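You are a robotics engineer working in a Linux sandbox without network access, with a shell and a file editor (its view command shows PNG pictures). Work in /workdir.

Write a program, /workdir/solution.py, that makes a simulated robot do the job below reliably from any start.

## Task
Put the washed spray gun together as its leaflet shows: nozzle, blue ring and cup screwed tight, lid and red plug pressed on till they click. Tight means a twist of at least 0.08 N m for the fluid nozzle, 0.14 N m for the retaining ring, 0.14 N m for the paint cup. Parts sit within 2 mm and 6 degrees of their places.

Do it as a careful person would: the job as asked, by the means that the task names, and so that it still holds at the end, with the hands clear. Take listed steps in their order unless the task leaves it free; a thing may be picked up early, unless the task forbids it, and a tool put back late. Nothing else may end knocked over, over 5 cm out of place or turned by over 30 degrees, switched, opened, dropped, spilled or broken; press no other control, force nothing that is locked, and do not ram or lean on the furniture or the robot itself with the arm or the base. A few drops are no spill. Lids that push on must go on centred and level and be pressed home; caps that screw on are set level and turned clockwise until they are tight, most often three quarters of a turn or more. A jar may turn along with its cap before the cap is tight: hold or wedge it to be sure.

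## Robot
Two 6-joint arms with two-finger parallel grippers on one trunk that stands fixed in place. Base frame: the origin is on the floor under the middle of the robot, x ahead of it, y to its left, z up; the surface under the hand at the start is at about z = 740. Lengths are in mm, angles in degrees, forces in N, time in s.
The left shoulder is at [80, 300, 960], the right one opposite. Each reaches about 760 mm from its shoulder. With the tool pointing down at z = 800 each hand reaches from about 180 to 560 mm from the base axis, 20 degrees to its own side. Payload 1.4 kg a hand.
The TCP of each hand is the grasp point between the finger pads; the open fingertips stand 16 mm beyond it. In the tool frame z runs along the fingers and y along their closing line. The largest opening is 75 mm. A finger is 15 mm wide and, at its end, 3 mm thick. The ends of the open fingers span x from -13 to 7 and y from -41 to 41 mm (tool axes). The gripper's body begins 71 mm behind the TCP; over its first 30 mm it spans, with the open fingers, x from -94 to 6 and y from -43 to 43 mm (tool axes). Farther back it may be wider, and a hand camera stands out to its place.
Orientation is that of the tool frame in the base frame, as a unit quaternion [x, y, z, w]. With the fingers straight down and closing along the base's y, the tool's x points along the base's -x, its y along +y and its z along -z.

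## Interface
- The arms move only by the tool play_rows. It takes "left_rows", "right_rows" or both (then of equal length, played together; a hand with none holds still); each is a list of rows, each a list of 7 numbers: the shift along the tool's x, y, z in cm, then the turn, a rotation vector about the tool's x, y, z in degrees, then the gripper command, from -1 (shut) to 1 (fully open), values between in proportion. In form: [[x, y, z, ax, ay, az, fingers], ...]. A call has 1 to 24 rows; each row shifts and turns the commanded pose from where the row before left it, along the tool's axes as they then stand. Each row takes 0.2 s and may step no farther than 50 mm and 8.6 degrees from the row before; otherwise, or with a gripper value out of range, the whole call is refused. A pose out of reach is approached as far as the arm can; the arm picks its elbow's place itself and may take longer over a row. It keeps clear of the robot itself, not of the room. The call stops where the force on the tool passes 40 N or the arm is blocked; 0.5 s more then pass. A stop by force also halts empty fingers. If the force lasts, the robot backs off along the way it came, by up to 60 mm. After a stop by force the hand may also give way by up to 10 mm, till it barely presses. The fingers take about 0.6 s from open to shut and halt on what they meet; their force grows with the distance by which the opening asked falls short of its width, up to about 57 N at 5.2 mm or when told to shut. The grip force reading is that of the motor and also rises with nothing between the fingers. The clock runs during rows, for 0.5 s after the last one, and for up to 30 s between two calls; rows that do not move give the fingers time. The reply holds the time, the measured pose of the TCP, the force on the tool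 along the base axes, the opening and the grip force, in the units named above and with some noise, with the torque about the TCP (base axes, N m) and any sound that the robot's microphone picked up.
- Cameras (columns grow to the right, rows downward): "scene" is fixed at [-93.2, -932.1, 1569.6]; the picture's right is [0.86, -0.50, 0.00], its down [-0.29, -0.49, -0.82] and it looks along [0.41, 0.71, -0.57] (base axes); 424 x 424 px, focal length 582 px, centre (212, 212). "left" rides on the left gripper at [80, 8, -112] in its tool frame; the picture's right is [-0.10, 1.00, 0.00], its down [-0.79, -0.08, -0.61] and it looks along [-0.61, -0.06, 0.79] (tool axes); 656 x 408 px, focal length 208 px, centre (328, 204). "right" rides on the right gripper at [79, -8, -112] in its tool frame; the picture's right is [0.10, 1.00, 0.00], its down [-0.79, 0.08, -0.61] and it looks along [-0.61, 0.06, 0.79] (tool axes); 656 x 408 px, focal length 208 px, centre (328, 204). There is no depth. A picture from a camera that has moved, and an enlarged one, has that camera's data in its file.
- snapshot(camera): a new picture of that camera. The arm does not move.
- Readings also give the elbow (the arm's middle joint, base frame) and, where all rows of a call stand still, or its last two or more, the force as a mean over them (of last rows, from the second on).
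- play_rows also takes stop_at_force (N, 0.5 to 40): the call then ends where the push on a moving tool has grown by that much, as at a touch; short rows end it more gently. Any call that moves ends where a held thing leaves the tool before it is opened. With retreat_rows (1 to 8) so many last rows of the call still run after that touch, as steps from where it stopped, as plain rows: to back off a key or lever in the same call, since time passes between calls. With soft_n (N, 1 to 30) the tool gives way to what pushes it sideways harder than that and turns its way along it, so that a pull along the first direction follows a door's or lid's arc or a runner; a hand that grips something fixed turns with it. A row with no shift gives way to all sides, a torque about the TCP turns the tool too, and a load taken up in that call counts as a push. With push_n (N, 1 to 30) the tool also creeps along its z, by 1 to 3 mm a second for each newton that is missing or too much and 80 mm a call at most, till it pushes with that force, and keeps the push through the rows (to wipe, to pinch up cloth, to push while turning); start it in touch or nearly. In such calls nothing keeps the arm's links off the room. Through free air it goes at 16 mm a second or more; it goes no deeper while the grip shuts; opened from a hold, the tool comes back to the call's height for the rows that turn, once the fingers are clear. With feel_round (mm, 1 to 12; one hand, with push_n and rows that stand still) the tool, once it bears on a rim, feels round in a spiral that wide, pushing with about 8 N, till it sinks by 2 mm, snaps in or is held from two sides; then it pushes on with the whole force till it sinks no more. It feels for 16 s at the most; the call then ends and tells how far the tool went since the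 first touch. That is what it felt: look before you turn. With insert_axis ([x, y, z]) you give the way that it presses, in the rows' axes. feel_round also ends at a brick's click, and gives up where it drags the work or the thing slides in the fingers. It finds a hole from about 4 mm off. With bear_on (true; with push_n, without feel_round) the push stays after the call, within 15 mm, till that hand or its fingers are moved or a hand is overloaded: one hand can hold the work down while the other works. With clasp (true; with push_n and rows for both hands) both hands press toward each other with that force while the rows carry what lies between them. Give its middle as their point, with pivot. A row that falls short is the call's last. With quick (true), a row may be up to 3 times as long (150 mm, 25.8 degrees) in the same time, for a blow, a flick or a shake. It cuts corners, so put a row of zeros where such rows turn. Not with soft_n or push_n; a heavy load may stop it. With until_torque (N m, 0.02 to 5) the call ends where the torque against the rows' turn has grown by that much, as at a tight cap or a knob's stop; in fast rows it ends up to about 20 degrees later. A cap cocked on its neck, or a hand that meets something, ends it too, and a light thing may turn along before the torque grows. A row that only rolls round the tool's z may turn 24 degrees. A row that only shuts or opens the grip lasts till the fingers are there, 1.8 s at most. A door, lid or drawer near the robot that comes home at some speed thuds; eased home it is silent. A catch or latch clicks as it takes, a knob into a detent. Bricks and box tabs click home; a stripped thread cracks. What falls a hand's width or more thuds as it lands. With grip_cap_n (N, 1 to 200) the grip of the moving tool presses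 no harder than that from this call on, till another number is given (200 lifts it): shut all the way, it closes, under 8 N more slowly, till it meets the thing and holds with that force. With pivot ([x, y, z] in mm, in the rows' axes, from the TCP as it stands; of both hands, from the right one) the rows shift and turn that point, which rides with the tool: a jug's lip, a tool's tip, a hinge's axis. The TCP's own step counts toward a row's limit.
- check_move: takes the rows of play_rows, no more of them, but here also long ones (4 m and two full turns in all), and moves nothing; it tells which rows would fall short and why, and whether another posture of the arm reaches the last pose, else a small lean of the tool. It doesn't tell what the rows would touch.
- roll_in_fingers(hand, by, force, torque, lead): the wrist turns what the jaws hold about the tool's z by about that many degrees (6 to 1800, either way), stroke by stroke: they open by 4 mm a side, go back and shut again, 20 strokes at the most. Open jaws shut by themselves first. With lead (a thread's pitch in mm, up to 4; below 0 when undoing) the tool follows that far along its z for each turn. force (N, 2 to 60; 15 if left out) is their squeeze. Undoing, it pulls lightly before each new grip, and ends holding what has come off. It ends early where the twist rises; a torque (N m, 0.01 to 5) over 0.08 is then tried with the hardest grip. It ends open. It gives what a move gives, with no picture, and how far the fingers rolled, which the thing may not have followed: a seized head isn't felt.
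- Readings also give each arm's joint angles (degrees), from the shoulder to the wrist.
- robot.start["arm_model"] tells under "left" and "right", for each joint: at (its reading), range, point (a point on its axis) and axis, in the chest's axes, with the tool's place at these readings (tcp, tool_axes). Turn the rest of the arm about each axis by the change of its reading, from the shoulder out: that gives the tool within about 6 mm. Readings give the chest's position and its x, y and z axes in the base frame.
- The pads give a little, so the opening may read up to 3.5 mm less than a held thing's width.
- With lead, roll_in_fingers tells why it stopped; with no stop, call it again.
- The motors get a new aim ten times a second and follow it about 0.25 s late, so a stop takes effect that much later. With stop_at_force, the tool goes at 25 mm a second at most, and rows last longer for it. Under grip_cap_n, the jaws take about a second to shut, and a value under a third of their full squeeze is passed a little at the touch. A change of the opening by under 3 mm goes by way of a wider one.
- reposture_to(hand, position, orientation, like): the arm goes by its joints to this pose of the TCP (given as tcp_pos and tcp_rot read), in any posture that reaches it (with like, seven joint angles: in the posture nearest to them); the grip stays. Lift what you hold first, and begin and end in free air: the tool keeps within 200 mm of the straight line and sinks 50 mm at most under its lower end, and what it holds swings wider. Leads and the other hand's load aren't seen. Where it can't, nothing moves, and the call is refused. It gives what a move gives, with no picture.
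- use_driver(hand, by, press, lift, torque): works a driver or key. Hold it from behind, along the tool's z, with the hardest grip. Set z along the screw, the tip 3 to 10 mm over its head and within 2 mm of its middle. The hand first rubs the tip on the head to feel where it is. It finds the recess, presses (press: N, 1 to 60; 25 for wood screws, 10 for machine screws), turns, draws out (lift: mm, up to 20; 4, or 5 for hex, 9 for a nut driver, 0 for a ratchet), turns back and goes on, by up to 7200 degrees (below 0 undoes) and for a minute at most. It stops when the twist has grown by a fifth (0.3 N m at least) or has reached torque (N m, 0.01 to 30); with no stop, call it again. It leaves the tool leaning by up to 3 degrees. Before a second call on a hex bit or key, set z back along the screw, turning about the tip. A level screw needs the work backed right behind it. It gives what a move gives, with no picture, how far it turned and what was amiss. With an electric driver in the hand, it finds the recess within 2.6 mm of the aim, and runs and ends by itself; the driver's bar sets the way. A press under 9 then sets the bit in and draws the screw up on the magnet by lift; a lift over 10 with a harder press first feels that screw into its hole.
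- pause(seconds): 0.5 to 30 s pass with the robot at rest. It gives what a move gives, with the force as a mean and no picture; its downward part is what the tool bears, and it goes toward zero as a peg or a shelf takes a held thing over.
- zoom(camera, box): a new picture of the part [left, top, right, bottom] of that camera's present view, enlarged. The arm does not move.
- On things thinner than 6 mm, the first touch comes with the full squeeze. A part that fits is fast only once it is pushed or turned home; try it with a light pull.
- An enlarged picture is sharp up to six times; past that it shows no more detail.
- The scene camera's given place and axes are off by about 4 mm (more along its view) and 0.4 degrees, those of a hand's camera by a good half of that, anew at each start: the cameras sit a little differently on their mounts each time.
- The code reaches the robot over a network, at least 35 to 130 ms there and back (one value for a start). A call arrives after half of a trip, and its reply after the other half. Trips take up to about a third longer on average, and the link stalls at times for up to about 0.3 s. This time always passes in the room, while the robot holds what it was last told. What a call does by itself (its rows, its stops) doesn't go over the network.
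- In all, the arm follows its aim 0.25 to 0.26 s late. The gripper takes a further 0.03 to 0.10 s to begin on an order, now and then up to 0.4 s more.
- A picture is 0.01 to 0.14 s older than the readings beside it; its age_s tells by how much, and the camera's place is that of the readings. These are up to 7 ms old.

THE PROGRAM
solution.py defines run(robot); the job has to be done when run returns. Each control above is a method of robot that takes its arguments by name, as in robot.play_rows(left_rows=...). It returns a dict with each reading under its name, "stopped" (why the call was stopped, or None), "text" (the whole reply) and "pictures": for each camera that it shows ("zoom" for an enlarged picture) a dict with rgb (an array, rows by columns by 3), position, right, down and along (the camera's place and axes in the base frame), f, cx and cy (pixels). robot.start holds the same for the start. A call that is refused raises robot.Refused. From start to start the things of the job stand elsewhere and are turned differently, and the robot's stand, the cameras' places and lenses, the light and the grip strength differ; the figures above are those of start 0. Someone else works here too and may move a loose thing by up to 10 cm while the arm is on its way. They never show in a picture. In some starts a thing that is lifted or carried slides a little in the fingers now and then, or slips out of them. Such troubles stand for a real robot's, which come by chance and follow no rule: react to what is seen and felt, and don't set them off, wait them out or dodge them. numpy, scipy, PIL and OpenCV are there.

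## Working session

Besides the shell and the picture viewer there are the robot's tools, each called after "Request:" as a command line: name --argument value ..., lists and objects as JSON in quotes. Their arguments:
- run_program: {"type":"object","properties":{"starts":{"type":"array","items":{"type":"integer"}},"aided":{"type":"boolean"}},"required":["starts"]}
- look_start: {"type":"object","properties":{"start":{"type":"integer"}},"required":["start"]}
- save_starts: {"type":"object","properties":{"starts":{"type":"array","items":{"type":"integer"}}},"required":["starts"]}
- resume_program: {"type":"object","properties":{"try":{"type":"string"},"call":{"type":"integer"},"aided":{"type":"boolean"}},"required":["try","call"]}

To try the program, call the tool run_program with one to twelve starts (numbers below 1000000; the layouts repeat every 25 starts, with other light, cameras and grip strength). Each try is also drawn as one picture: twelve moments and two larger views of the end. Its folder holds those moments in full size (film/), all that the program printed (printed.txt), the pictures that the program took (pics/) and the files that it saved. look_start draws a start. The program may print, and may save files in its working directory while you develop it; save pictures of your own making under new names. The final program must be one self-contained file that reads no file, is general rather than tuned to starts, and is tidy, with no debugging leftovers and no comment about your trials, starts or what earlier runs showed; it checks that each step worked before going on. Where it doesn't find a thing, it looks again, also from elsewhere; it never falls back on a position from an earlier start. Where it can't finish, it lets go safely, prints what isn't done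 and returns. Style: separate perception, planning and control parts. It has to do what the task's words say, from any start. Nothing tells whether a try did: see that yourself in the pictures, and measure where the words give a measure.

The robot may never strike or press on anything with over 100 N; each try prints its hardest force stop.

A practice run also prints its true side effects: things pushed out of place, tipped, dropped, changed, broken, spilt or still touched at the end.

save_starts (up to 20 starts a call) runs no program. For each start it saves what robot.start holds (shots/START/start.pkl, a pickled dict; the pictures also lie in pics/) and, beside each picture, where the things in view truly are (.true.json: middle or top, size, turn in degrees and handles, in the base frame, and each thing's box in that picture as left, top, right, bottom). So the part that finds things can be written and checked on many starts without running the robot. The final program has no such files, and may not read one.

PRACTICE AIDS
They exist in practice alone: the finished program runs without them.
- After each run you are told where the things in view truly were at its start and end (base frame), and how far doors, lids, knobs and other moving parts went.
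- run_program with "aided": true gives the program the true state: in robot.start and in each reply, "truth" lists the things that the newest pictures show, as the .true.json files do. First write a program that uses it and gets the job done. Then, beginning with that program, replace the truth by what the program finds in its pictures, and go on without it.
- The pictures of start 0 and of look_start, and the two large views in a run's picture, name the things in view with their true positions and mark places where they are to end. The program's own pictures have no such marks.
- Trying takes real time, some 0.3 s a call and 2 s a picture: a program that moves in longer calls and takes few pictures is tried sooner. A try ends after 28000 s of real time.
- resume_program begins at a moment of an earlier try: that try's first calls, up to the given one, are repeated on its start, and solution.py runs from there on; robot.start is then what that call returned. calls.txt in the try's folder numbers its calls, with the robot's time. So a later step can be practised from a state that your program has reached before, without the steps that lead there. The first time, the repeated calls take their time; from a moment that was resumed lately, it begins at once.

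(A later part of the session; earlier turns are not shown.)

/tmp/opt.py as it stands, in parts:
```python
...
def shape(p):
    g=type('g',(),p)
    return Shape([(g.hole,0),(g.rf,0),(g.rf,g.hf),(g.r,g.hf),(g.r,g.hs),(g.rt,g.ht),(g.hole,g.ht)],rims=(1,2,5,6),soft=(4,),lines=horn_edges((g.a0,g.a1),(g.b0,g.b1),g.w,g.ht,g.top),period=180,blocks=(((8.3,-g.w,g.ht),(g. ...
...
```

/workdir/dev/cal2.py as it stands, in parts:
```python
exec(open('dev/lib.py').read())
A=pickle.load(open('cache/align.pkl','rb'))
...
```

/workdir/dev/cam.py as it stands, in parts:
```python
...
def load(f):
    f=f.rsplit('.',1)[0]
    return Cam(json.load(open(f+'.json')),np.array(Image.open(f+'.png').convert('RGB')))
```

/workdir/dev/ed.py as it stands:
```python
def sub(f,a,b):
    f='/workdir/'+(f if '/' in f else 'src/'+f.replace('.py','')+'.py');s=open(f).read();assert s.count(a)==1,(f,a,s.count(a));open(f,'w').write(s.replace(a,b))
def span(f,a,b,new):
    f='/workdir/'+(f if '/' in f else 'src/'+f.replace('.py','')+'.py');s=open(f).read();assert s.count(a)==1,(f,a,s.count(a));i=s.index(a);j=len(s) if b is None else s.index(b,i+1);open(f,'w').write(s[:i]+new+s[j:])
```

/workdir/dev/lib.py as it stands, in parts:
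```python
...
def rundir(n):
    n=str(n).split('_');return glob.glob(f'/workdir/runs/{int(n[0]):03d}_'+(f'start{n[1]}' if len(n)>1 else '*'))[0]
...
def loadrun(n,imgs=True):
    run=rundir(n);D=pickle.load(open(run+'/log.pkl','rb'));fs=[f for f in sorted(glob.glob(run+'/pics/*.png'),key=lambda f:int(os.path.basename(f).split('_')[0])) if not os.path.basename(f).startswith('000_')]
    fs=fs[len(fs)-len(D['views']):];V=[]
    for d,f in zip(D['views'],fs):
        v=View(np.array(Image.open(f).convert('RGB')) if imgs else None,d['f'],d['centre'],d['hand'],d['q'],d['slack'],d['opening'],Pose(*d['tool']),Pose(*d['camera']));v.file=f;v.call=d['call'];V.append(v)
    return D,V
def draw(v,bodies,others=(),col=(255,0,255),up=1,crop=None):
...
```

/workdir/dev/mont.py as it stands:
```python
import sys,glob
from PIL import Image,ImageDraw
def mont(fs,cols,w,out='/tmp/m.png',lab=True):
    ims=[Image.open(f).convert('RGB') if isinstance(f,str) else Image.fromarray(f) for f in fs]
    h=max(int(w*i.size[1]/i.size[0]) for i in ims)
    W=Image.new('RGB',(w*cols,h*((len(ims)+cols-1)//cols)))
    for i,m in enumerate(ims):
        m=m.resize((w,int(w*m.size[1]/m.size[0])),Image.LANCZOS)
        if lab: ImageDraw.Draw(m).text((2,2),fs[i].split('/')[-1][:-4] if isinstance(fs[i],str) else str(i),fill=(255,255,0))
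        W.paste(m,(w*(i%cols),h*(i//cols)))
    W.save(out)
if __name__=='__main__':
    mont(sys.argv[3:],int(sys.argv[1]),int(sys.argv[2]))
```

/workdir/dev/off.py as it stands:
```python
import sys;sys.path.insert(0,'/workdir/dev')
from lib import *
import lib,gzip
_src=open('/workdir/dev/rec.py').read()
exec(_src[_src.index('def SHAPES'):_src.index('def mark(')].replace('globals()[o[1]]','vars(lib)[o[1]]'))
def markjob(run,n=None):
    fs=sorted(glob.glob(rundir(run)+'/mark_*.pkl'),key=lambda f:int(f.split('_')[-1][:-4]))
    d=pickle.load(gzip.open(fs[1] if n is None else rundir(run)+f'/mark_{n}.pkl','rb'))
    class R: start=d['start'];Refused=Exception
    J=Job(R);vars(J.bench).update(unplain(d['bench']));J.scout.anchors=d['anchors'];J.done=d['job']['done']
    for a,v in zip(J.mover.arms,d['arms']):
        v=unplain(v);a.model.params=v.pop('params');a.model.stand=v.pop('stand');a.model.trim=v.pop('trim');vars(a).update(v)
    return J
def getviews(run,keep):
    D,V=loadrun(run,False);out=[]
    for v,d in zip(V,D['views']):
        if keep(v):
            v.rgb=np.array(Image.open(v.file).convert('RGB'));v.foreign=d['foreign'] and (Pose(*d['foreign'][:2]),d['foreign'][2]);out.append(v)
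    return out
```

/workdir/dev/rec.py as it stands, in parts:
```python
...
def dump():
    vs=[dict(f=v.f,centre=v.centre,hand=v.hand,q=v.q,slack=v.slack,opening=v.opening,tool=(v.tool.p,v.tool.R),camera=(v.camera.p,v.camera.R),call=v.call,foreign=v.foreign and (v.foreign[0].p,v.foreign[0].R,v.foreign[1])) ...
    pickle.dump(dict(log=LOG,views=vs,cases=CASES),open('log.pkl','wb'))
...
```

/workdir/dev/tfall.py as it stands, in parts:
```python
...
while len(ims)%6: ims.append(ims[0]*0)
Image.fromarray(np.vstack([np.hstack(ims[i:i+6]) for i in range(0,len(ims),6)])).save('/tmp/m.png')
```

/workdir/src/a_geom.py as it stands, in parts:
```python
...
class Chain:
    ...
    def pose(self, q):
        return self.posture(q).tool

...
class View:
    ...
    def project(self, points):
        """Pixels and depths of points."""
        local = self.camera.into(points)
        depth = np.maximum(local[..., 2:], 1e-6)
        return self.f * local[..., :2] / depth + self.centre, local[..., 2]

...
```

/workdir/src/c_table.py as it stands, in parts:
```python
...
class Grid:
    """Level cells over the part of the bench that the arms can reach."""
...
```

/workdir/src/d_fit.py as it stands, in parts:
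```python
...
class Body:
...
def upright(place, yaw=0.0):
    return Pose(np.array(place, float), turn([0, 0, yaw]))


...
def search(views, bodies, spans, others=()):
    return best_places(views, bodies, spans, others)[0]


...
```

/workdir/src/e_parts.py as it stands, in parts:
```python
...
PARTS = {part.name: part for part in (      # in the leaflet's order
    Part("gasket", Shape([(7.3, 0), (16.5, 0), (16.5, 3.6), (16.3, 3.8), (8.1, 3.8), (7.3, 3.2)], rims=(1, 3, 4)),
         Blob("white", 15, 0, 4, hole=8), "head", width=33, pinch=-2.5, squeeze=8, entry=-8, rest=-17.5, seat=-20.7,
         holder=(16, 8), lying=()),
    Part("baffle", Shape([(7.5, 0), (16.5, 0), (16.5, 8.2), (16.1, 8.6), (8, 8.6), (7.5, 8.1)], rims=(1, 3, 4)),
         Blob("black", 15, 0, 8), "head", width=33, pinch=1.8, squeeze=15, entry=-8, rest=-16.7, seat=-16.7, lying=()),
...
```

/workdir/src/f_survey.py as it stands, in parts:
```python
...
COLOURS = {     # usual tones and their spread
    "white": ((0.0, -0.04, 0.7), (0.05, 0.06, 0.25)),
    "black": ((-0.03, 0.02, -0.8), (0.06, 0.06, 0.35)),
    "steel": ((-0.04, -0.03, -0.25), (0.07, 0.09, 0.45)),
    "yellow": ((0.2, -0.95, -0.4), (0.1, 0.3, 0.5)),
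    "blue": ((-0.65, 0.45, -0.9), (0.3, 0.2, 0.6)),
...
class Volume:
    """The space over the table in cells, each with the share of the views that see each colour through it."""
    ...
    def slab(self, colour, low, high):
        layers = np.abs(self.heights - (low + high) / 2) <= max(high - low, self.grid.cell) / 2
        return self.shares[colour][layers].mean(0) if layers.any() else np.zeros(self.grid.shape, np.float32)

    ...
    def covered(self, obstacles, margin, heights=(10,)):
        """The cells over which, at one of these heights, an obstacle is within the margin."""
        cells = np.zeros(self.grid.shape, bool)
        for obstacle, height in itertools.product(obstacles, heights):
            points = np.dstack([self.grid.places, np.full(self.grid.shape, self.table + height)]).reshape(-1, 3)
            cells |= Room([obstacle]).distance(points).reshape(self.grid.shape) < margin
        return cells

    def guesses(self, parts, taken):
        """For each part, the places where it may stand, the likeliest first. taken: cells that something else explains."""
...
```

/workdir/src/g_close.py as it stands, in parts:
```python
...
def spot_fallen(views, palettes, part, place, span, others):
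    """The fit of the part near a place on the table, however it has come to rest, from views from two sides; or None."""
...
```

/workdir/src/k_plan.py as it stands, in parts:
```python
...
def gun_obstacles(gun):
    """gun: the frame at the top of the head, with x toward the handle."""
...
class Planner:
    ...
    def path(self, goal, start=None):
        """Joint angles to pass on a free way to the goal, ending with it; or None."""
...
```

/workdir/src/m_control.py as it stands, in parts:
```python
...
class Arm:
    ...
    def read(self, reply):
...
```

Request:
run_program --starts '[0,1,3,8,12,15]' --aided true

```text
start 0: the program ran to its end; ended at 484 s after 326 calls; force stops 0; side effects: none; picture: runs/046_start0/film.png
truly, at the start (base frame, mm): head gasket middle [455.0, 142.0, 758.0], turned -90.0 degrees; air baffle middle [368.0, 195.0, 744.0], turned -90.0 degrees; air cap middle [609.0, 91.0, 757.0], turned -103.0 degrees; stick filter middle [535.0, -235.0, 765.0], turned -90.0 degrees; paint strainer middle [372.0, -153.0, 750.0], turned -53.0 degrees; fluid nozzle middle [651.0, 167.0, 751.0], turned -76.0 degrees; retaining ring middle [553.0, 162.0, 752.0], turned -94.0 degrees; paint cup middle [535.0, -290.0, 790.0], turned -90.0 degrees; cup lid middle [330.0, -319.0, 751.0], turned -71.0 degrees; vent plug middle [620.0, -225.0, 755.0], turned -90.0 degrees; holly diamond middle [500.0, 300.0, 746.0], turned -7.0 degrees; walnut diamond middle [495.0, 370.0, 746.0], turned 5.0 degrees; walnut diamond middle [610.0, 300.0, 746.0], turned 3.0 degrees; holly diamond middle [605.0, 370.0, 746.0], turned -4.0 degrees; padauk square middle [705.0, 295.0, 746.0], turned -95.0 degrees; candle stand top middle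 [590.0, 545.0, 753.0], turned -90.0 degrees
truly, at the end (base frame, mm): head gasket middle [455.0, 142.0, 758.0], turned -90.0 degrees; air baffle middle [368.0, 199.0, 744.0], turned -91.0 degrees; air cap middle [622.0, 82.0, 757.0], turned -108.0 degrees; stick filter middle [404.0, -237.0, 746.0], turned -110.0 degrees; paint strainer middle [372.0, -153.0, 750.0], turned -53.0 degrees; fluid nozzle middle [685.0, 185.0, 747.0], turned -64.0 degrees; retaining ring middle [687.0, 120.0, 763.0], turned -97.0 degrees; paint cup middle [535.0, -292.0, 790.0], turned -91.0 degrees; cup lid middle [303.0, -316.0, 751.0], turned -71.0 degrees; walnut diamond middle [495.0, 370.0, 746.0], turned 5.0 degrees; holly diamond middle [500.0, 300.0, 746.0], turned -7.0 degrees; holly diamond middle [605.0, 370.0, 746.0], turned -4.0 degrees; walnut diamond middle [610.0, 300.0, 746.0], turned 3.0 degrees; candle stand top middle [590.0, 545.0, 753.0], turned -90.0 degrees
done 0

start 1: the program ran to its end; ended at 505 s after 340 calls; force stops 0; side effects: none; picture: runs/046_start1/film.png
truly, at the start (base frame, mm): head gasket middle [455.0, 142.0, 758.0], turned -90.0 degrees; air baffle middle [381.0, 163.0, 744.0], turned -104.0 degrees; air cap middle [569.0, 129.0, 757.0], turned -80.0 degrees; stick filter middle [535.0, -235.0, 765.0], turned -90.0 degrees; paint strainer middle [331.0, -219.0, 750.0], turned -86.0 degrees; fluid nozzle middle [511.0, 225.0, 751.0], turned -83.0 degrees; retaining ring middle [605.0, 232.0, 752.0], turned -81.0 degrees; paint cup middle [535.0, -290.0, 790.0], turned -90.0 degrees; cup lid middle [360.0, -335.0, 751.0], turned -95.0 degrees; vent plug middle [620.0, -225.0, 755.0], turned -90.0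 degrees; holly diamond middle [500.0, 300.0, 746.0], turned -7.0 degrees; walnut diamond middle [495.0, 370.0, 746.0], turned 5.0 degrees; walnut diamond middle [610.0, 300.0, 746.0], turned 3.0 degrees; holly diamond middle [605.0, 370.0, 746.0], turned -4.0 degrees; padauk square middle [705.0, 295.0, 746.0], turned -95.0 degrees; candle stand top middle [590.0, 545.0, 753.0], turned -90.0 degrees
truly, at the end (base frame, mm): head gasket middle [455.0, 142.0, 758.0], turned -90.0 degrees; air baffle middle [381.0, 163.0, 744.0], turned -104.0 degrees; air cap middle [632.0, 101.0, 754.0], turned -139.0 degrees; stick filter middle [515.0, -268.0, 768.0], turned 110.0 degrees; paint strainer middle [331.0, -219.0, 750.0], turned -86.0 degrees; fluid nozzle middle [400.0, 206.0, 747.0], turned -83.0 degrees; retaining ring middle [674.0, 222.0, 752.0], turned -83.0 degrees; paint cup middle [656.0, -292.0, 765.0], turned 46.0 degrees; cup lid middle [352.0, -337.0, 751.0], turned -96.0 degrees; walnut diamond middle [495.0, 370.0, 746.0], turned 5.0 degrees; holly diamond middle [500.0, 300.0, 746.0], turned -7.0 degrees; holly diamond middle [605.0, 370.0, 746.0], turned -4.0 degrees; walnut diamond middle [610.0, 300.0, 746.0], turned 3.0 degrees; candle stand top middle [590.0, 545.0, 753.0], turned -90.0 degrees
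done 0

start 3: the program ran to its end; ended at 492 s after 322 calls; force stops 0; side effects: none; picture: runs/046_start3/film.png
truly, at the start (base frame, mm): head gasket middle [455.0, 142.0, 758.0], turned -90.0 degrees; air baffle middle [424.0, 82.0, 744.0], turned -81.0 degrees; air cap middle [565.0, 119.0, 757.0], turned -128.0 degrees; stick filter middle [535.0, -235.0, 765.0], turned -90.0 degrees; paint strainer middle [409.0, -179.0, 750.0], turned -114.0 degrees; fluid nozzle middle [506.0, 139.0, 751.0], turned -119.0 degrees; retaining ring middle [714.0, 126.0, 752.0], turned -115.0 degrees; paint cup middle [535.0, -290.0, 790.0], turned -90.0 degrees; cup lid middle [333.0, -321.0, 751.0], turned -63.0 degrees; vent plug middle [620.0, -225.0, 755.0], turned -90.0 degrees; holly diamond middle [500.0, 300.0, 746.0], turned -7.0 degrees; walnut diamond middle [495.0, 370.0, 746.0], turned 5.0 degrees; walnut diamond middle [610.0, 300.0, 746.0], turned 3.0 degrees; holly diamond middle [605.0, 370.0, 746.0], turned -4.0 degrees; padauk square middle [705.0, 295.0, 746.0], turned -95.0 degrees; candle stand top middle [590.0, 545.0, 753.0], turned -90.0 degrees
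truly, at the end (base frame, mm): head gasket middle [463.0, 94.0, 742.0], turned -133.0 degrees; air baffle middle [423.0, 79.0, 744.0], turned -79.0 degrees; air cap middle [578.0, 86.0, 757.0], turned -138.0 degrees; stick filter middle [459.0, -183.0, 746.0], turned -165.0 degrees; paint strainer middle [409.0, -179.0, 750.0], turned -114.0 degrees; fluid nozzle middle [486.0, 192.0, 747.0], turned 36.0 degrees; retaining ring middle [714.0, 126.0, 752.0], turned -115.0 degrees; paint cup middle [321.0, -235.0, 765.0], turned -101.0 degrees; cup lid middle [332.0, -322.0, 751.0], turned -62.0 degrees; vent plug middle [576.0, 64.0, 747.0], turned -92.0 degrees; walnut diamond middle [495.0, 370.0, 746.0], turned 5.0 degrees; holly diamond middle [500.0, 300.0, 746.0], turned -7.0 degrees; holly diamond middle [605.0, 370.0, 746.0], turned -4.0 degrees; walnut diamond middle [610.0, 300.0, 746.0], turned 3.0 degrees; candle stand top middle [590.0, 545.0, 753.0], turned -90.0 degrees
done 0

start 8: the program ran to its end; ended at 470 s after 317 calls; force stops 0; side effects: gun plug on the floor; picture: runs/046_start8/film.png
truly, at the start (base frame, mm): head gasket middle [455.0, 142.0, 758.0], turned -90.0 degrees; air baffle middle [534.0, 171.0, 744.0], turned -119.0 degrees; air cap middle [640.0, 114.0, 757.0], turned -98.0 degrees; stick filter middle [535.0, -235.0, 765.0], turned -90.0 degrees; paint strainer middle [446.0, -241.0, 750.0], turned -56.0 degrees; fluid nozzle middle [644.0, 211.0, 751.0], turned -116.0 degrees; retaining ring middle [555.0, 106.0, 752.0], turned -73.0 degrees; paint cup middle [535.0, -290.0, 790.0], turned -90.0 degrees; cup lid middle [439.0, -341.0, 751.0], turned -93.0 degrees; vent plug middle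 [620.0, -225.0, 755.0], turned -90.0 degrees; holly diamond middle [500.0, 300.0, 746.0], turned -7.0 degrees; walnut diamond middle [495.0, 370.0, 746.0], turned 5.0 degrees; walnut diamond middle [610.0, 300.0, 746.0], turned 3.0 degrees; holly diamond middle [605.0, 370.0, 746.0], turned -4.0 degrees; padauk square middle [705.0, 295.0, 746.0], turned -95.0 degrees; candle stand top middle [590.0, 545.0, 753.0], turned -90.0 degrees
truly, at the end (base frame, mm): head gasket middle [444.0, 98.0, 742.0], turned 119.0 degrees; air baffle middle [528.0, 176.0, 744.0], turned -120.0 degrees; air cap middle [640.0, 114.0, 757.0], turned -98.0 degrees; stick filter middle [491.0, -280.0, 746.0], turned 148.0 degrees; paint strainer middle [438.0, -241.0, 750.0], turned -66.0 degrees; fluid nozzle middle [645.0, 212.0, 751.0], turned -116.0 degrees; retaining ring middle [601.0, 16.0, 752.0], turned 130.0 degrees; paint cup middle [574.0, -23.0, 765.0], turned -113.0 degrees; cup lid middle [439.0, -341.0, 751.0], turned -93.0 degrees; walnut diamond middle [495.0, 370.0, 746.0], turned 5.0 degrees; holly diamond middle [500.0, 300.0, 746.0], turned -7.0 degrees; holly diamond middle [605.0, 370.0, 746.0], turned -4.0 degrees; walnut diamond middle [610.0, 300.0, 746.0], turned 3.0 degrees; candle stand top middle [590.0, 545.0, 753.0], turned -90.0 degrees
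done 0

start 12: the program ran to its end; ended at 555 s after 383 calls; force stops 0; side effects: none; picture: runs/046_start12/film.png
truly, at the start (base frame, mm): head gasket middle [455.0, 142.0, 758.0], turned -90.0 degrees; air baffle middle [383.0, 98.0, 744.0], turned -129.0 degrees; air cap middle [654.0, 73.0, 757.0], turned -104.0 degrees; stick filter middle [535.0, -235.0, 765.0], turned -90.0 degrees; paint strainer middle [366.0, -197.0, 750.0], turned -84.0 degrees; fluid nozzle middle [630.0, 214.0, 751.0], turned -72.0 degrees; retaining ring middle [547.0, 158.0, 752.0], turned -116.0 degrees; paint cup middle [535.0, -290.0, 790.0], turned -90.0 degrees; cup lid middle [381.0, -333.0, 751.0], turned -66.0 degrees; vent plug middle [620.0, -225.0, 755.0], turned -90.0 degrees; holly diamond middle [500.0, 300.0, 746.0], turned -7.0 degrees; walnut diamond middle [495.0, 370.0, 746.0], turned 5.0 degrees; walnut diamond middle [610.0, 300.0, 746.0], turned 3.0 degrees; holly diamond middle [605.0, 370.0, 746.0], turned -4.0 degrees; candle stand top middle [590.0, 545.0, 753.0], turned -90.0 degrees; padauk square middle [705.0, 295.0, 746.0], turned -95.0 degrees
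truly, at the end (base frame, mm): head gasket middle [455.0, 142.0, 758.0], turned -90.0 degrees; air baffle middle [375.0, 105.0, 744.0], turned -127.0 degrees; air cap middle [678.0, 70.0, 757.0], turned -102.0 degrees; stick filter middle [534.0, -170.0, 746.0], turned -2.0 degrees; paint strainer middle [358.0, -197.0, 750.0], turned -85.0 degrees; fluid nozzle middle [605.0, 195.0, 751.0], turned -74.0 degrees; retaining ring middle [422.0, 256.0, 752.0], turned 136.0 degrees; paint cup middle [476.0, -290.0, 769.0], turned -96.0 degrees; cup lid middle [391.0, -328.0, 751.0], turned -66.0 degrees; vent plug middle [265.0, -364.0, 747.0], turned 58.0 degrees; walnut diamond middle [495.0, 370.0, 746.0], turned 5.0 degrees; holly diamond middle [500.0, 300.0, 746.0], turned -7.0 degrees; holly diamond middle [605.0, 370.0, 746.0], turned -4.0 degrees; walnut diamond middle [610.0, 300.0, 746.0], turned 3.0 degrees; candle stand top middle [590.0, 545.0, 753.0], turned -90.0 degrees
done 0

start 15: the program ran to its end; ended at 506 s after 337 calls; force stops 0; side effects: none; picture: runs/046_start15/film.png
truly, at the start (base frame, mm): head gasket middle [455.0, 42.0, 758.0], turned -90.0 degrees; air baffle middle [347.0, 137.0, 744.0], turned -88.0 degrees; air cap middle [599.0, -61.0, 757.0], turned -76.0 degrees; stick filter middle [535.0, -335.0, 765.0], turned -90.0 degrees; paint strainer middle [553.0, -249.0, 750.0], turned -89.0 degrees; fluid nozzle middle [528.0, 124.0, 751.0], turned -106.0 degrees; retaining ring middle [630.0, 4.0, 752.0], turned -105.0 degrees; paint cup middle [535.0, -390.0, 790.0], turned -90.0 degrees; cup lid middle [443.0, -449.0, 751.0], turned -55.0 degrees; vent plug middle [620.0, -325.0, 755.0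], turned -90.0 degrees; walnut diamond middle [495.0, 270.0, 746.0], turned 5.0 degrees; holly diamond middle [500.0, 200.0, 746.0], turned -7.0 degrees; holly diamond middle [605.0, 270.0, 746.0], turned -4.0 degrees; walnut diamond middle [610.0, 200.0, 746.0], turned 3.0 degrees; candle stand top middle [590.0, 445.0, 753.0], turned -90.0 degrees; padauk square middle [705.0, 273.0, 746.0], turned -88.0 degrees
truly, at the end (base frame, mm): head gasket middle [497.0, 44.0, 742.0], turned -46.0 degrees; air cap middle [599.0, -61.0, 757.0], turned -76.0 degrees; stick filter middle [554.0, -308.0, 768.0], turned 30.0 degrees; paint strainer middle [553.0, -249.0, 750.0], turned -89.0 degrees; fluid nozzle middle [478.0, 143.0, 747.0], turned -94.0 degrees; retaining ring middle [630.0, 4.0, 752.0], turned -105.0 degrees; paint cup middle [469.0, -420.0, 769.0], turned -8.0 degrees; cup lid middle [459.0, -468.0, 751.0], turned -61.0 degrees; vent plug middle [575.0, -318.0, 749.0], turned -160.0 degrees; walnut diamond middle [495.0, 270.0, 746.0], turned 5.0 degrees; holly diamond middle [500.0, 200.0, 746.0], turned -7.0 degrees; candle stand top middle [590.0, 445.0, 753.0], turned -90.0 degrees; holly diamond middle [605.0, 270.0, 746.0], turned -4.0 degrees; walnut diamond middle [610.0, 200.0, 746.0], turned 3.0 degrees; holly diamond middle [500.0, 625.0, 746.0], turned -7.0 degrees
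done 0
```

```bash
cd /workdir; for s in 0 1 3 8 12 15; do echo == $s; grep -E "DROPPED|!!" runs/046_start$s/log.txt | cut -c1-120; done
```

```text
== 0
  99 DROPPED baffle from [358.61 197.55 813.49] ang 8 TRUE 368 199 740 y-91 t0
 117 DROPPED nozzle from [644.87 165.12 848.86] ang -24 TRUE 685 185 733 y-64 t124
 137 DROPPED air cap from [607.46  91.34 832.8 ] ang -10 TRUE 622 82 740 y-108 t0
 156 DROPPED ring from [550.99 161.28 847.49] ang -32 TRUE 687 120 740 y-97 t36
 175 DROPPED lid from [ 328.18 -319.74  826.09] ang 22 TRUE 303 -316 740 y-71 t0
 193 DROPPED plug from [ 623.13 -227.84  799.94] ang -29 TRUE 582 -251 739 y87 t90
 211 DROPPED filter from [ 529.37 -232.04  842.81] ang -21 TRUE 404 -237 738 y-110 t90
 220  !! pick the cup is not where it was
 220 !! drop cup the cup is not where it was
== 1
 103 DROPPED nozzle from [512.08 217.49 845.27] ang 24 TRUE 400 206 730 y-83 t124
 123 DROPPED air cap from [560.63 134.46 843.12] ang -22 TRUE 632 101 730 y-139 t129
 149 DROPPED ring from [602.59 228.96 849.45] ang -18 TRUE 674 222 740 y-83 t0
 170 DROPPED lid from [ 353.17 -334.54  831.77] ang 14 TRUE 352 -337 740 y-96 t0
 191 DROPPED plug from [ 616.93 -225.53  800.08] ang -18 TRUE 575 -227 740 y-88 t180
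 215 DROPPED filter from [ 528.04 -236.19  819.18] ang -12 TRUE 515 -268 759 y110 t91
 238 DROPPED cup from [ 534.18 -288.24  866.84] ang 15 TRUE 656 -292 730 y46 t90
== 3
  98 DROPPED gasket from [456.95 137.92 841.37] ang -0 TRUE 463 94 740 y-133 t0
 116 DROPPED baffle from [415.75  76.99 834.46] ang -7 TRUE 423 79 740 y-79 t0
 135 DROPPED nozzle from [500.75 141.4  822.77] ang 26 TRUE 486 192 729 y36 t124
 153 DROPPED air cap from [560.96 109.26 861.87] ang -17 TRUE 578 86 740 y-138 t0
 174 DROPPED plug from [ 607.23 -220.76  828.93] ang -26 TRUE 568 -139 737 y92 t90
 197 DROPPED filter from [ 531.64 -235.23  829.24] ang 21 TRUE 459 -183 739 y-165 t90
 217 DROPPED cup from [ 525.36 -289.52  892.18] ang -23 TRUE 321 -235 739 y-101 t90
== 8
 102 DROPPED gasket from [455.3  138.55 830.47] ang 18 TRUE 444 98 740 y119 t0
 120 DROPPED baffle from [535.56 171.6  805.24] ang 23 TRUE 528 176 740 y-120 t0
 138 DROPPED nozzle from [640.43 211.66 843.15] ang -6 TRUE 645 212 740 y-116 t0
 158 DROPPED ring from [549.61 104.07 834.27] ang -25 TRUE 600 14 740 y129 t180
 180 DROPPED plug from [ 607.24 -219.98  850.81] ang -12 TRUE 845 -392 -3 y75 t90
 199 DROPPED filter from [ 530.77 -233.31  852.88] ang -8 TRUE 491 -280 739 y148 t90
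 219 DROPPED cup from [ 530.13 -296.55  893.24] ang -1 TRUE 574 -23 731 y-113 t90
== 12
  98 DROPPED baffle from [374.47 101.23 835.35] ang 15 TRUE 375 105 740 y-127 t0
 121 DROPPED nozzle from [612.57 206.55 817.72] ang 8 TRUE 605 195 740 y-74 t0
 140 DROPPED air cap from [643.98  80.59 830.76] ang -17 TRUE 678 70 740 y-102 t0
 158 DROPPED ring from [536.6  160.08 837.41] ang 4 TRUE 422 256 740 y136 t0
 176 DROPPED strainer from [ 361.43 -195.3   839.75] ang 9 TRUE 358 -197 740 y-85 t0
 196 DROPPED lid from [ 378.5  -326.99  824.01] ang -9 TRUE 391 -328 740 y-66 t0
 218 DROPPED plug from [ 605.85 -220.56  843.88] ang -30 TRUE 265 -364 739 y58 t90
 240 DROPPED filter from [ 530.43 -238.96  821.44] ang 0 TRUE 534 -170 740 y-2 t90
 264 DROPPED cup from [ 534.04 -293.87  886.78] ang -33 TRUE 476 -290 735 y-96 t97
== 15
  96 DROPPED gasket from [452.05  41.4  823.04] ang -17 TRUE 497 44 740 y-46 t0
 118 DROPPED nozzle from [524.92 117.36 817.58] ang 35 TRUE 478 143 729 y-94 t124
 135  !! pick the fingers do not get round the air cap
 135 !! drop air cap the fingers do not get round the air cap
 157 DROPPED ring from [620.76   2.99 850.72] ang 9 TRUE 630 4 740 y-105 t0
 175 DROPPED lid from [ 440.64 -451.28  836.11] ang -15 TRUE 461 -455 740 y-55 t0
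 194 DROPPED plug from [ 612.7  -321.82  840.65] ang -16 TRUE 575 -318 740 y-160 t180
 216 DROPPED filter from [ 530.09 -330.32  833.07] ang 13 TRUE 554 -308 759 y30 t89
 235 DROPPED cup from [ 532.16 -394.36  895.96] ang -1 TRUE 469 -420 739 y-8 t95
```

```bash
cd /workdir && cat > dev/drops.py <<'EOF'
import sys;sys.path.insert(0,'/workdir/dev')
from off import *
RUNS=['46_0','46_1','46_3','46_8','46_12','46_15']
def cases(runs=RUNS,names=None):
    for run in runs:
        J=markjob(run);b=J.bench;T=pickle.load(open(rundir(run)+'/drops.pkl','rb'))
        off=b.places['head'].pose.p-[475,-60 if b.places['head'].pose.p[1]>-110 else -160,921]
        calls={c for n,t in T.items() if not names or n in names for c in t['calls']};V={v.call:v for v in getviews(run,lambda v:v.call in calls)}
        for n,t in T.items():
            if names and n not in names or not t['calls'] or t['truth'] is None: continue
            c=np.array(t['truth']['centre'])+[*off[:2],b.table-740]
            yield run,J,n,[V[c] for c in t['calls']],c,t['truth']['tilt'],t['guess']
def sweepviews(run):
    log=open(rundir(run)+'/log.txt').read();a=int(re.search(r'mark dropped call (\d+)',log)[1]);T=pickle.load(open(rundir(run)+'/drops.pkl','rb'))
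    b=min(c for t in T.values() for c in t['calls']);return [v for v in getviews(run,lambda v:a<v.call<b and v.f<230)]
def sheet(ims,n,f='/tmp/m.png'):
    while len(ims)%n: ims.append(ims[0]*0)
    Image.fromarray(np.vstack([np.hstack(ims[i:i+n]) for i in range(0,len(ims),n)])).save(f)
def label(im,t):
    im=np.ascontiguousarray(im);cv2.putText(im,t,(3,14),0,.45,(255,255,0),1,cv2.LINE_AA);return im
EOF
cat > /tmp/a.py <<'EOF'
import sys;sys.path.insert(0,'/workdir/dev')
from drops import *
ims=[]
for run,J,n,V,c,tilt,g in cases():
    if tilt<5: continue
    for v in V[:2]:
        p,d=v.project(c);r=(PARTS[n].shape.reach+14)*v.f/d
        im=cv2.warpAffine(v.rgb,np.array([[1,0,r-p[0]],[0,1,r-p[1]]]),(int(2*r),int(2*r)))
        ims.append(label(cv2.resize(im,(200,200),interpolation=cv2.INTER_AREA)[::-1,::-1],f'{run} {n} t{tilt:.0f}'))
sheet(ims,8);print(len(ims))
EOF
python3 /tmp/a.py
```

```text
48
```

View /tmp/m.png

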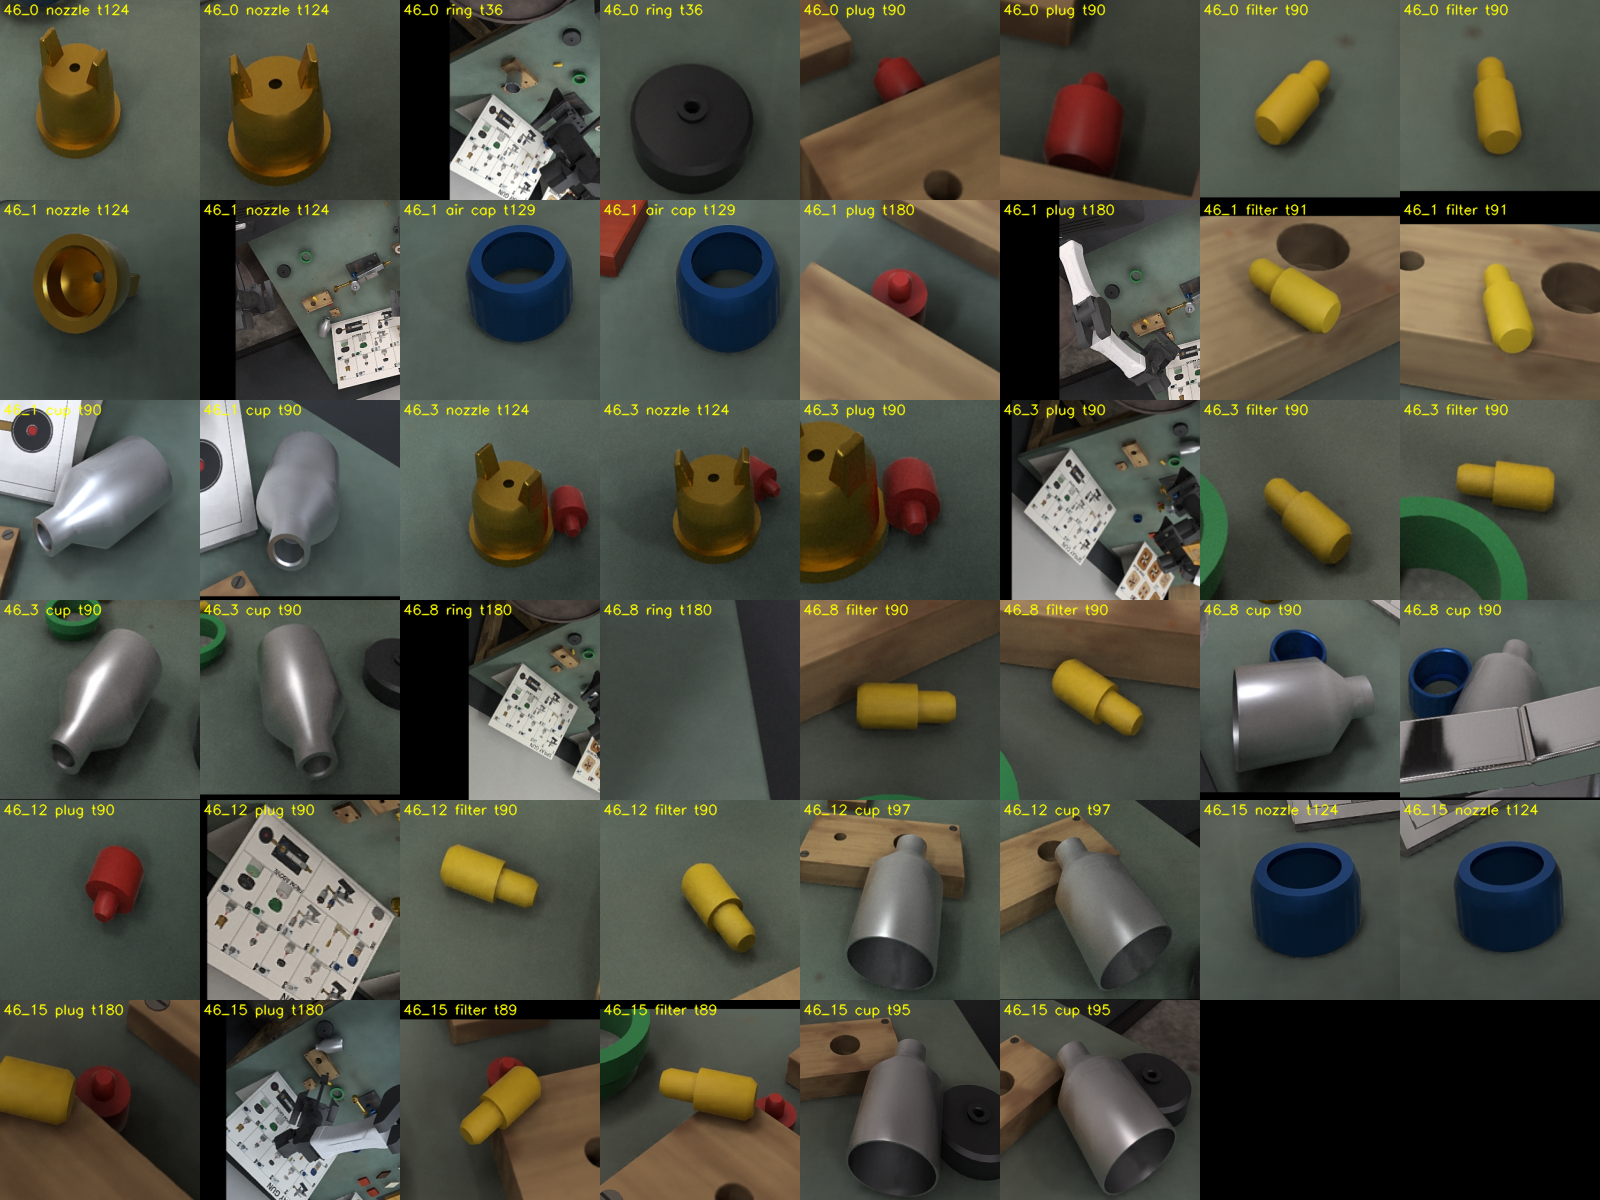

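```bash
cd /workdir && python3 - <<'EOF'
import sys;sys.path.insert(0,'dev')
from ed import *
sub('dev/lib.py',"if not os.path.basename(f).startswith('000_')]","if not os.path.basename(f).startswith('000_') and 'scene' not in f]")
EOF
cat > /tmp/b.py <<'EOF'
import sys;sys.path.insert(0,'/workdir/dev')
from drops import *
for run in RUNS:
    J=markjob(run);b=J.bench;V=sweepviews(run);t=time.time()
    vol=Volume(V,b.palettes,b.table,[*COLOURS,'table'],Grid(3),111)
    fixed=vol.covered(gun_obstacles(b.gun),8)|vol.covered(b.boards,12,range(10,300,20))|(vol.seen[1]<.5)
    G=vol.guesses(list(PARTS.values()),fixed)
    print(run,len(V),'%.0fs'%(time.time()-t))
    for _,_,n,_,c,tilt,g in cases([run]):
        d=[np.linalg.norm(p[:2]-c[:2]) for p in G[n]]
        print('  ',n,'t%d'%tilt,c.round(),np.round(d),'' if d[0]<14 else '  <<<<')
    pickle.dump((vol.shares,vol.seen,vol.heights,fixed),open(f'/workdir/cache/vol{run}.pkl','wb'))
EOF
python3 /tmp/b.py
```

```text
46_0 24 5s
   baffle t0 [364. 197. 737.] [  2. 258. 313. 366.] 
   nozzle t124 [681. 183. 740.] [460. 494. 428. 513.]   <<<<
   air cap t0 [618.  80. 750.] [  2. 386. 216. 191.] 
   ring t36 [683. 118. 756.] [  6. 330. 294. 369.] 
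   lid t0 [ 299. -318.  744.] [  5. 518. 751. 633.] 
   plug t90 [ 578. -253.  740.] [  2. 577. 655. 550.] 
   filter t90 [ 400. -239.  739.] [  2.  12. 312.  18.] 
46_1 24 5s
   nozzle t124 [395. 207. 741.] [429. 356. 492. 120.]   <<<<
   air cap t129 [627. 102. 748.] [  4. 391. 404. 212.] 
   ring t0 [669. 223. 746.] [  2.  30.  33. 636.] 
   lid t0 [ 347. -336.  745.] [  6. 498. 299. 554.] 
   plug t180 [ 570. -226.  743.] [  2. 630. 554. 527.] 
   filter t91 [ 510. -267.  762.] [  5.  12. 376. 331.] 
   cup t90 [ 651. -291.  759.] [532. 732. 308.  37.]   <<<<
46_3 23 5s
   gasket t0 [453.  95. 737.] [  3. 203. 303. 223.] 
   baffle t0 [413.  80. 739.] [  4. 134. 355. 343.] 
   nozzle t124 [476. 193. 742.] [  2. 466. 109. 379.] 
   air cap t0 [568.  87. 752.] [  1. 297. 382. 186.] 
   ring t0 [704. 127. 747.] [  3.  29. 296.  33.] 
   plug t90 [566.  65. 742.] [  4. 351. 282. 255.] 
   filter t90 [ 449. -182.  741.] [  3. 125.  12. 248.] 
   cup t90 [ 311. -234.  760.] [662.  45.  66. 319.]   <<<<
46_8 24 5s
   gasket t0 [440.  99. 737.] [  2. 205. 309. 333.] 
   baffle t0 [524. 177. 739.] [  2. 126. 260. 187.] 
   nozzle t0 [641. 213. 746.] [  1. 487. 197. 537.] 
   ring t180 [597.  17. 747.] [  6.  22. 384. 419.] 
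   filter t90 [ 487. -279.  741.] [ 2. 12. 34. 16.] 
   cup t90 [570. -22. 760.] [200. 450. 336. 328.]   <<<<
46_12 24 5s
   baffle t0 [368. 107. 741.] [  2. 340. 251. 383.] 
   nozzle t0 [598. 197. 748.] [  2. 463. 467. 174.] 
   air cap t0 [671.  72. 754.] [  3. 280. 386. 242.] 
   ring t0 [415. 258. 749.] [  2.  30. 162. 395.] 
   strainer t0 [ 351. -195.  747.] [  3. 613. 129. 181.] 
   lid t0 [ 384. -326.  748.] [  8. 429.  73. 563.] 
   plug t90 [ 258. -362.  744.] [  6.  11. 878. 812.] 
   filter t90 [ 527. -168.  743.] [  1. 120.  66. 237.] 
   cup t97 [ 469. -288.  766.] [ 37. 406. 704. 256.]   <<<<
46_15 24 5s
   gasket t0 [491.  42. 738.] [  3. 154. 245. 266.] 
   nozzle t124 [472. 141. 743.] [361.  59. 529. 158.]   <<<<
   ring t0 [624.   2. 748.] [  1.  29. 269. 475.] 
   lid t0 [ 453. -470.  747.] [614.  59.   8. 612.]   <<<<
   plug t180 [ 569. -320.  745.] [621. 544. 595. 518.]   <<<<
   filter t89 [ 548. -310.  764.] [  5.  14.  16. 102.] 
   cup t95 [ 463. -422.  765.] [ 41.  61.  71. 743.]   <<<<
```

```bash
cd /workdir && cat > /tmp/c.py <<'EOF'
import sys;sys.path.insert(0,'/workdir/dev')
from drops import *
for run in RUNS:
    J=markjob(run);b=J.bench;V=getviews(run,lambda v:v.call<=58 and v.f<230)
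    vol=Volume(V,b.palettes,b.table,[*COLOURS,'table'],Grid(3),111)
    pickle.dump((vol.shares,vol.seen,vol.heights),open(f'/workdir/cache/vol0{run}.pkl','wb'));print(run,len(V))
EOF
python3 /tmp/c.py
cat >> dev/drops.py <<'EOF'
def getvol(run,first=False):
    d=pickle.load(open(f'/workdir/cache/vol{"0"*first}{run}.pkl','rb'));v=Volume.__new__(Volume);v.grid=Grid(3);v.table=markjob(run).bench.table;v.shares,v.seen,v.heights=d[:3]
    return (v,d[3]) if not first else v
def firstjob(run):
    return markjob(run,min(int(f.split('_')[-1][:-4]) for f in glob.glob(rundir(run)+'/mark_*.pkl')))
EOF
cat > /tmp/d.py <<'EOF'
import sys;sys.path.insert(0,'/workdir/dev')
from drops import *
ims=[]
for run in ['46_0','46_1','46_8','46_15']:
    v,fixed=getvol(run);o=getvol(run,True);row=[]
    C={n:c for _,_,n,_,c,t,g in cases([run],['nozzle','cup'])}
    for img in (v.slab('steel',2,14),v.slab('steel',2,14)-o.slab('steel',2,14),v.slab('steel',10,40)-o.slab('steel',10,40),o.slab('table',10,40)-v.slab('table',10,40)):
        im=cv2.cvtColor(np.uint8(np.clip(img*255,0,255)),cv2.COLOR_GRAY2RGB)
        for c in C.values(): cv2.circle(im,tuple(int(x) for x in ((c[:2]-v.grid.origin)/3)[::-1]),18,(255,0,0),1)
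        row.append(cv2.resize(im[::-1,::-1],None,fx=1.4,fy=1.4))
    ims+=row
sheet(ims,4)
EOF
python3 /tmp/d.py
```

```text
46_0 24
46_1 24
46_3 24
46_8 24
46_12 24
46_15 24
```

View /tmp/m.png

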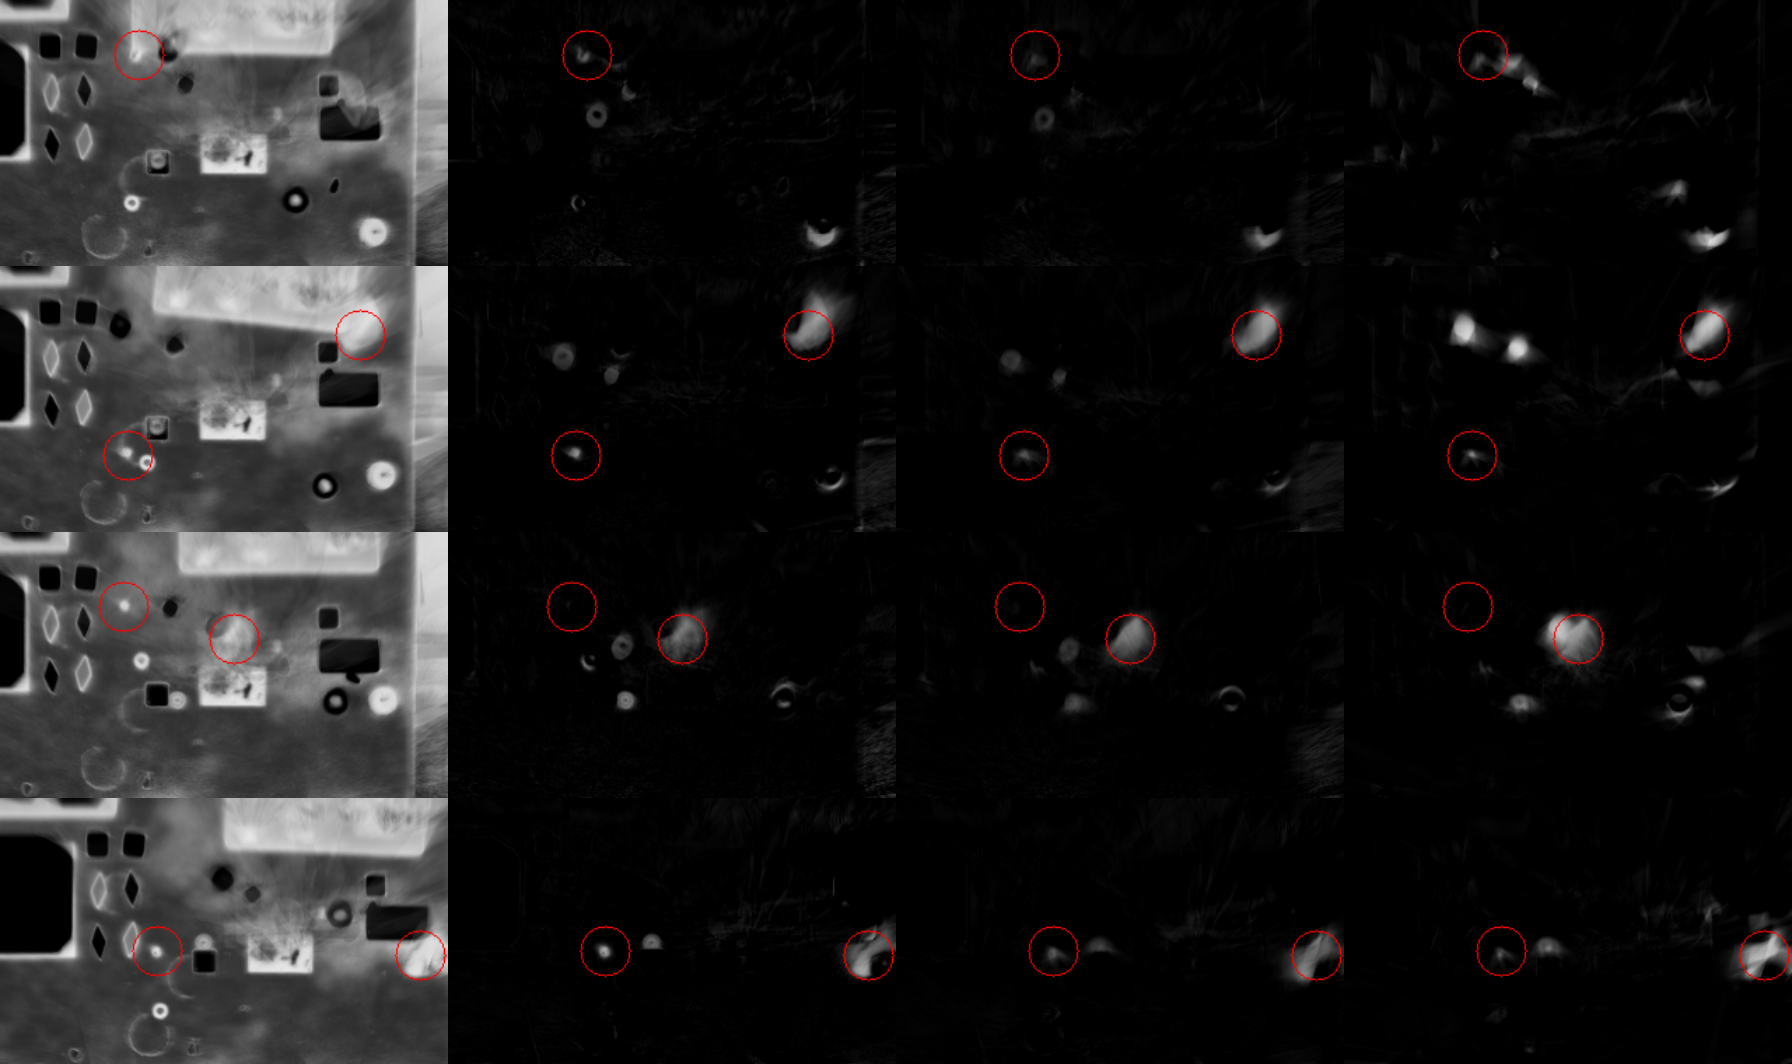

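```bash
cd /workdir && cat > dev/tdrop.py <<'EOF'
import sys;sys.path.insert(0,'/workdir/dev')
from drops import *
def extra():
    J=markjob('45_45',207);V={v.call:v for v in getviews('45_45',lambda v:v.call in(264,266,308,310,384,386))}
    for calls,c in (((264,266),(402.6,83,742)),((308,310),(333,1,742)),((384,386),(333.5,-2,742))):
        yield '45_45',J,'nozzle',[V[k] for k in calls],np.array(c),124,None
    for run,(mk,C) in {'36_2':(189,{'air cap':((249,251),(643,254,755),98),'filter':((254,256),(458,-277,746),90),'cup':((258,260),(457,-336,764),90),'plug':((262,263),(688,-90,747),90)}),
      '36_6':(183,{'nozzle':((243,245),(390,94,747),124),'air cap':((247,248),(681,19,755),98),'ring':((250,252),(566,288,761),90),'cup':((255,257),(346,-361,765),90),'plug':((259,260),(551,-109,747),90)})}.items():
        J=markjob(run,mk);off=np.array([475,-60,921])-J.bench.places['head'].pose.p
        for n,(calls,true,t) in C.items(): yield run,J,n,getviews(run,lambda v:v.call in calls),np.array(true)-off,t,None
def allcases(names=None):
    for c in itertools.chain(cases(names=names),extra()):
        if (not names or c[2] in names) and c[5]>5 and len(c[3])>1: yield c
if __name__=='__main__':
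    ims=[];rng=np.random.default_rng(int(sys.argv[1]));names=sys.argv[2].split(',') if len(sys.argv)>2 else None
    for run,J,n,V,c,tilt,_ in allcases(names):
        b=J.bench;part=PARTS[n];t=time.time();g=np.array([*(c[:2]+rng.uniform(-6,6,2)),b.table]);span=10+part.shape.radius/2;V=V[:2]
        f=spot_fallen(V,b.palettes,part,g,span,[])
        bad=not f or np.linalg.norm(f.body.middle-c)>6 or abs(f.body.tilt-tilt)>7
        print(run,n,'t%d'%tilt,f and ('%s t%.0f low %.1f s%.2f n%d'%((f.body.middle-c).round(),f.body.tilt,f.body.lowest-b.table,f.support,f.count)),'%.1fs'%(time.time()-t),'<<<<'*bool(bad),flush=True)
        body=f.body if f else Body(part.shape,upright(c-part.shape.middle))
        ims+=[label(cv2.resize(draw(v,[body],col=(255,0,255) if f else (0,0,0),crop=part.shape.reach*1.4+4),(170,170),interpolation=cv2.INTER_AREA)[::-1,::-1],f'{run} {n}'+' !!'*bool(bad)) for v in V]
    sheet(ims,10)
EOF
python3 dev/tdrop.py 0
```

```text
46_0 nozzle t124 [-1.  1.  1.] t120 low 0.2 s0.66 n359 5.1s 
46_0 ring t36 [ 0. -1. -1.] t35 low 0.0 s0.68 n481 2.0s 
46_0 plug t90 [-0.  2.  1.] t90 low 0.9 s0.64 n239 2.1s 
46_0 filter t90 [0. 1. 0.] t90 low 0.0 s0.71 n212 1.6s 
46_1 nozzle t124 [1. 0. 1.] t126 low 0.0 s0.86 n325 4.8s 
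46_1 air cap t129 None 5.5s <<<<
46_1 plug t180 [ 1.  2. -0.] t30 low 0.0 s0.51 n181 2.0s <<<<
46_1 filter t91 [ 1. -0. -1.] t91 low 21.2 s0.76 n215 1.6s 
46_1 cup t90 [-0.  0.  0.] t91 low 0.0 s0.70 n400 1.9s 
46_3 nozzle t124 [-0. -3.  1.] t124 low 0.8 s0.75 n308 5.0s 
46_3 plug t90 [ 0. -1.  2.] t91 low 2.0 s0.71 n228 2.0s 
46_3 filter t90 [ 0. -2.  0.] t90 low 0.4 s0.69 n207 1.6s 
46_3 cup t90 [-1. -1.  0.] t90 low 0.4 s0.63 n404 2.0s 
46_8 ring t180 None 1.9s <<<<
46_8 filter t90 [-2. -1.  0.] t89 low 0.0 s0.75 n208 1.5s 
46_8 cup t90 [-0. -3.  0.] t90 low 0.0 s0.68 n483 2.1s 
46_12 plug t90 [ 3. -1. -0.] t90 low 0.0 s0.59 n238 2.3s 
46_12 filter t90 [ 2. -0.  0.] t88 low 0.0 s0.76 n203 1.6s 
46_12 cup t97 None 2.0s <<<<
46_15 nozzle t124 [ 1. -1.  0.] t125 low 0.0 s0.82 n317 4.7s 
46_15 plug t180 [ 0. -1. -0.] t31 low 0.0 s0.52 n180 2.0s <<<<
46_15 filter t89 [-0. -1. -0.] t88 low 21.6 s0.80 n213 1.6s 
46_15 cup t95 [-2. -2. -2.] t93 low 0.0 s0.47 n543 2.0s 
45_45 nozzle t124 [-0. -9.  0.] t126 low 0.0 s0.78 n337 4.9s <<<<
45_45 nozzle t124 [-3.  0.  0.] t123 low 0.0 s0.74 n311 4.9s 
45_45 nozzle t124 [-1. -2.  0.] t124 low 0.0 s0.75 n345 4.9s 
36_2 air cap t98 [ 0. -0.  0.] t97 low 0.0 s0.76 n403 5.6s 
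36_2 filter t90 [ 1. -1.  1.] t90 low 0.0 s0.77 n215 1.6s 
36_2 cup t90 [ 1. -0.  2.] t90 low 0.0 s0.75 n405 1.9s 
36_2 plug t90 [-7. -4.  5.] t17 low 2.6 s0.53 n210 2.1s <<<<
36_6 nozzle t124 [-0. -1.  1.] t124 low 0.0 s0.75 n351 4.5s 
36_6 air cap t98 [-8. -2.  0.] t103 low 0.0 s0.53 n376 5.3s <<<<
36_6 ring t90 [-0. -2.  1.] t90 low 0.0 s0.55 n469 1.9s 
36_6 cup t90 [ 0. -1.  1.] t90 low 0.6 s0.69 n525 1.9s 
36_6 plug t90 [-1. -1.  1.] t91 low 1.0 s0.63 n244 2.3s 
```

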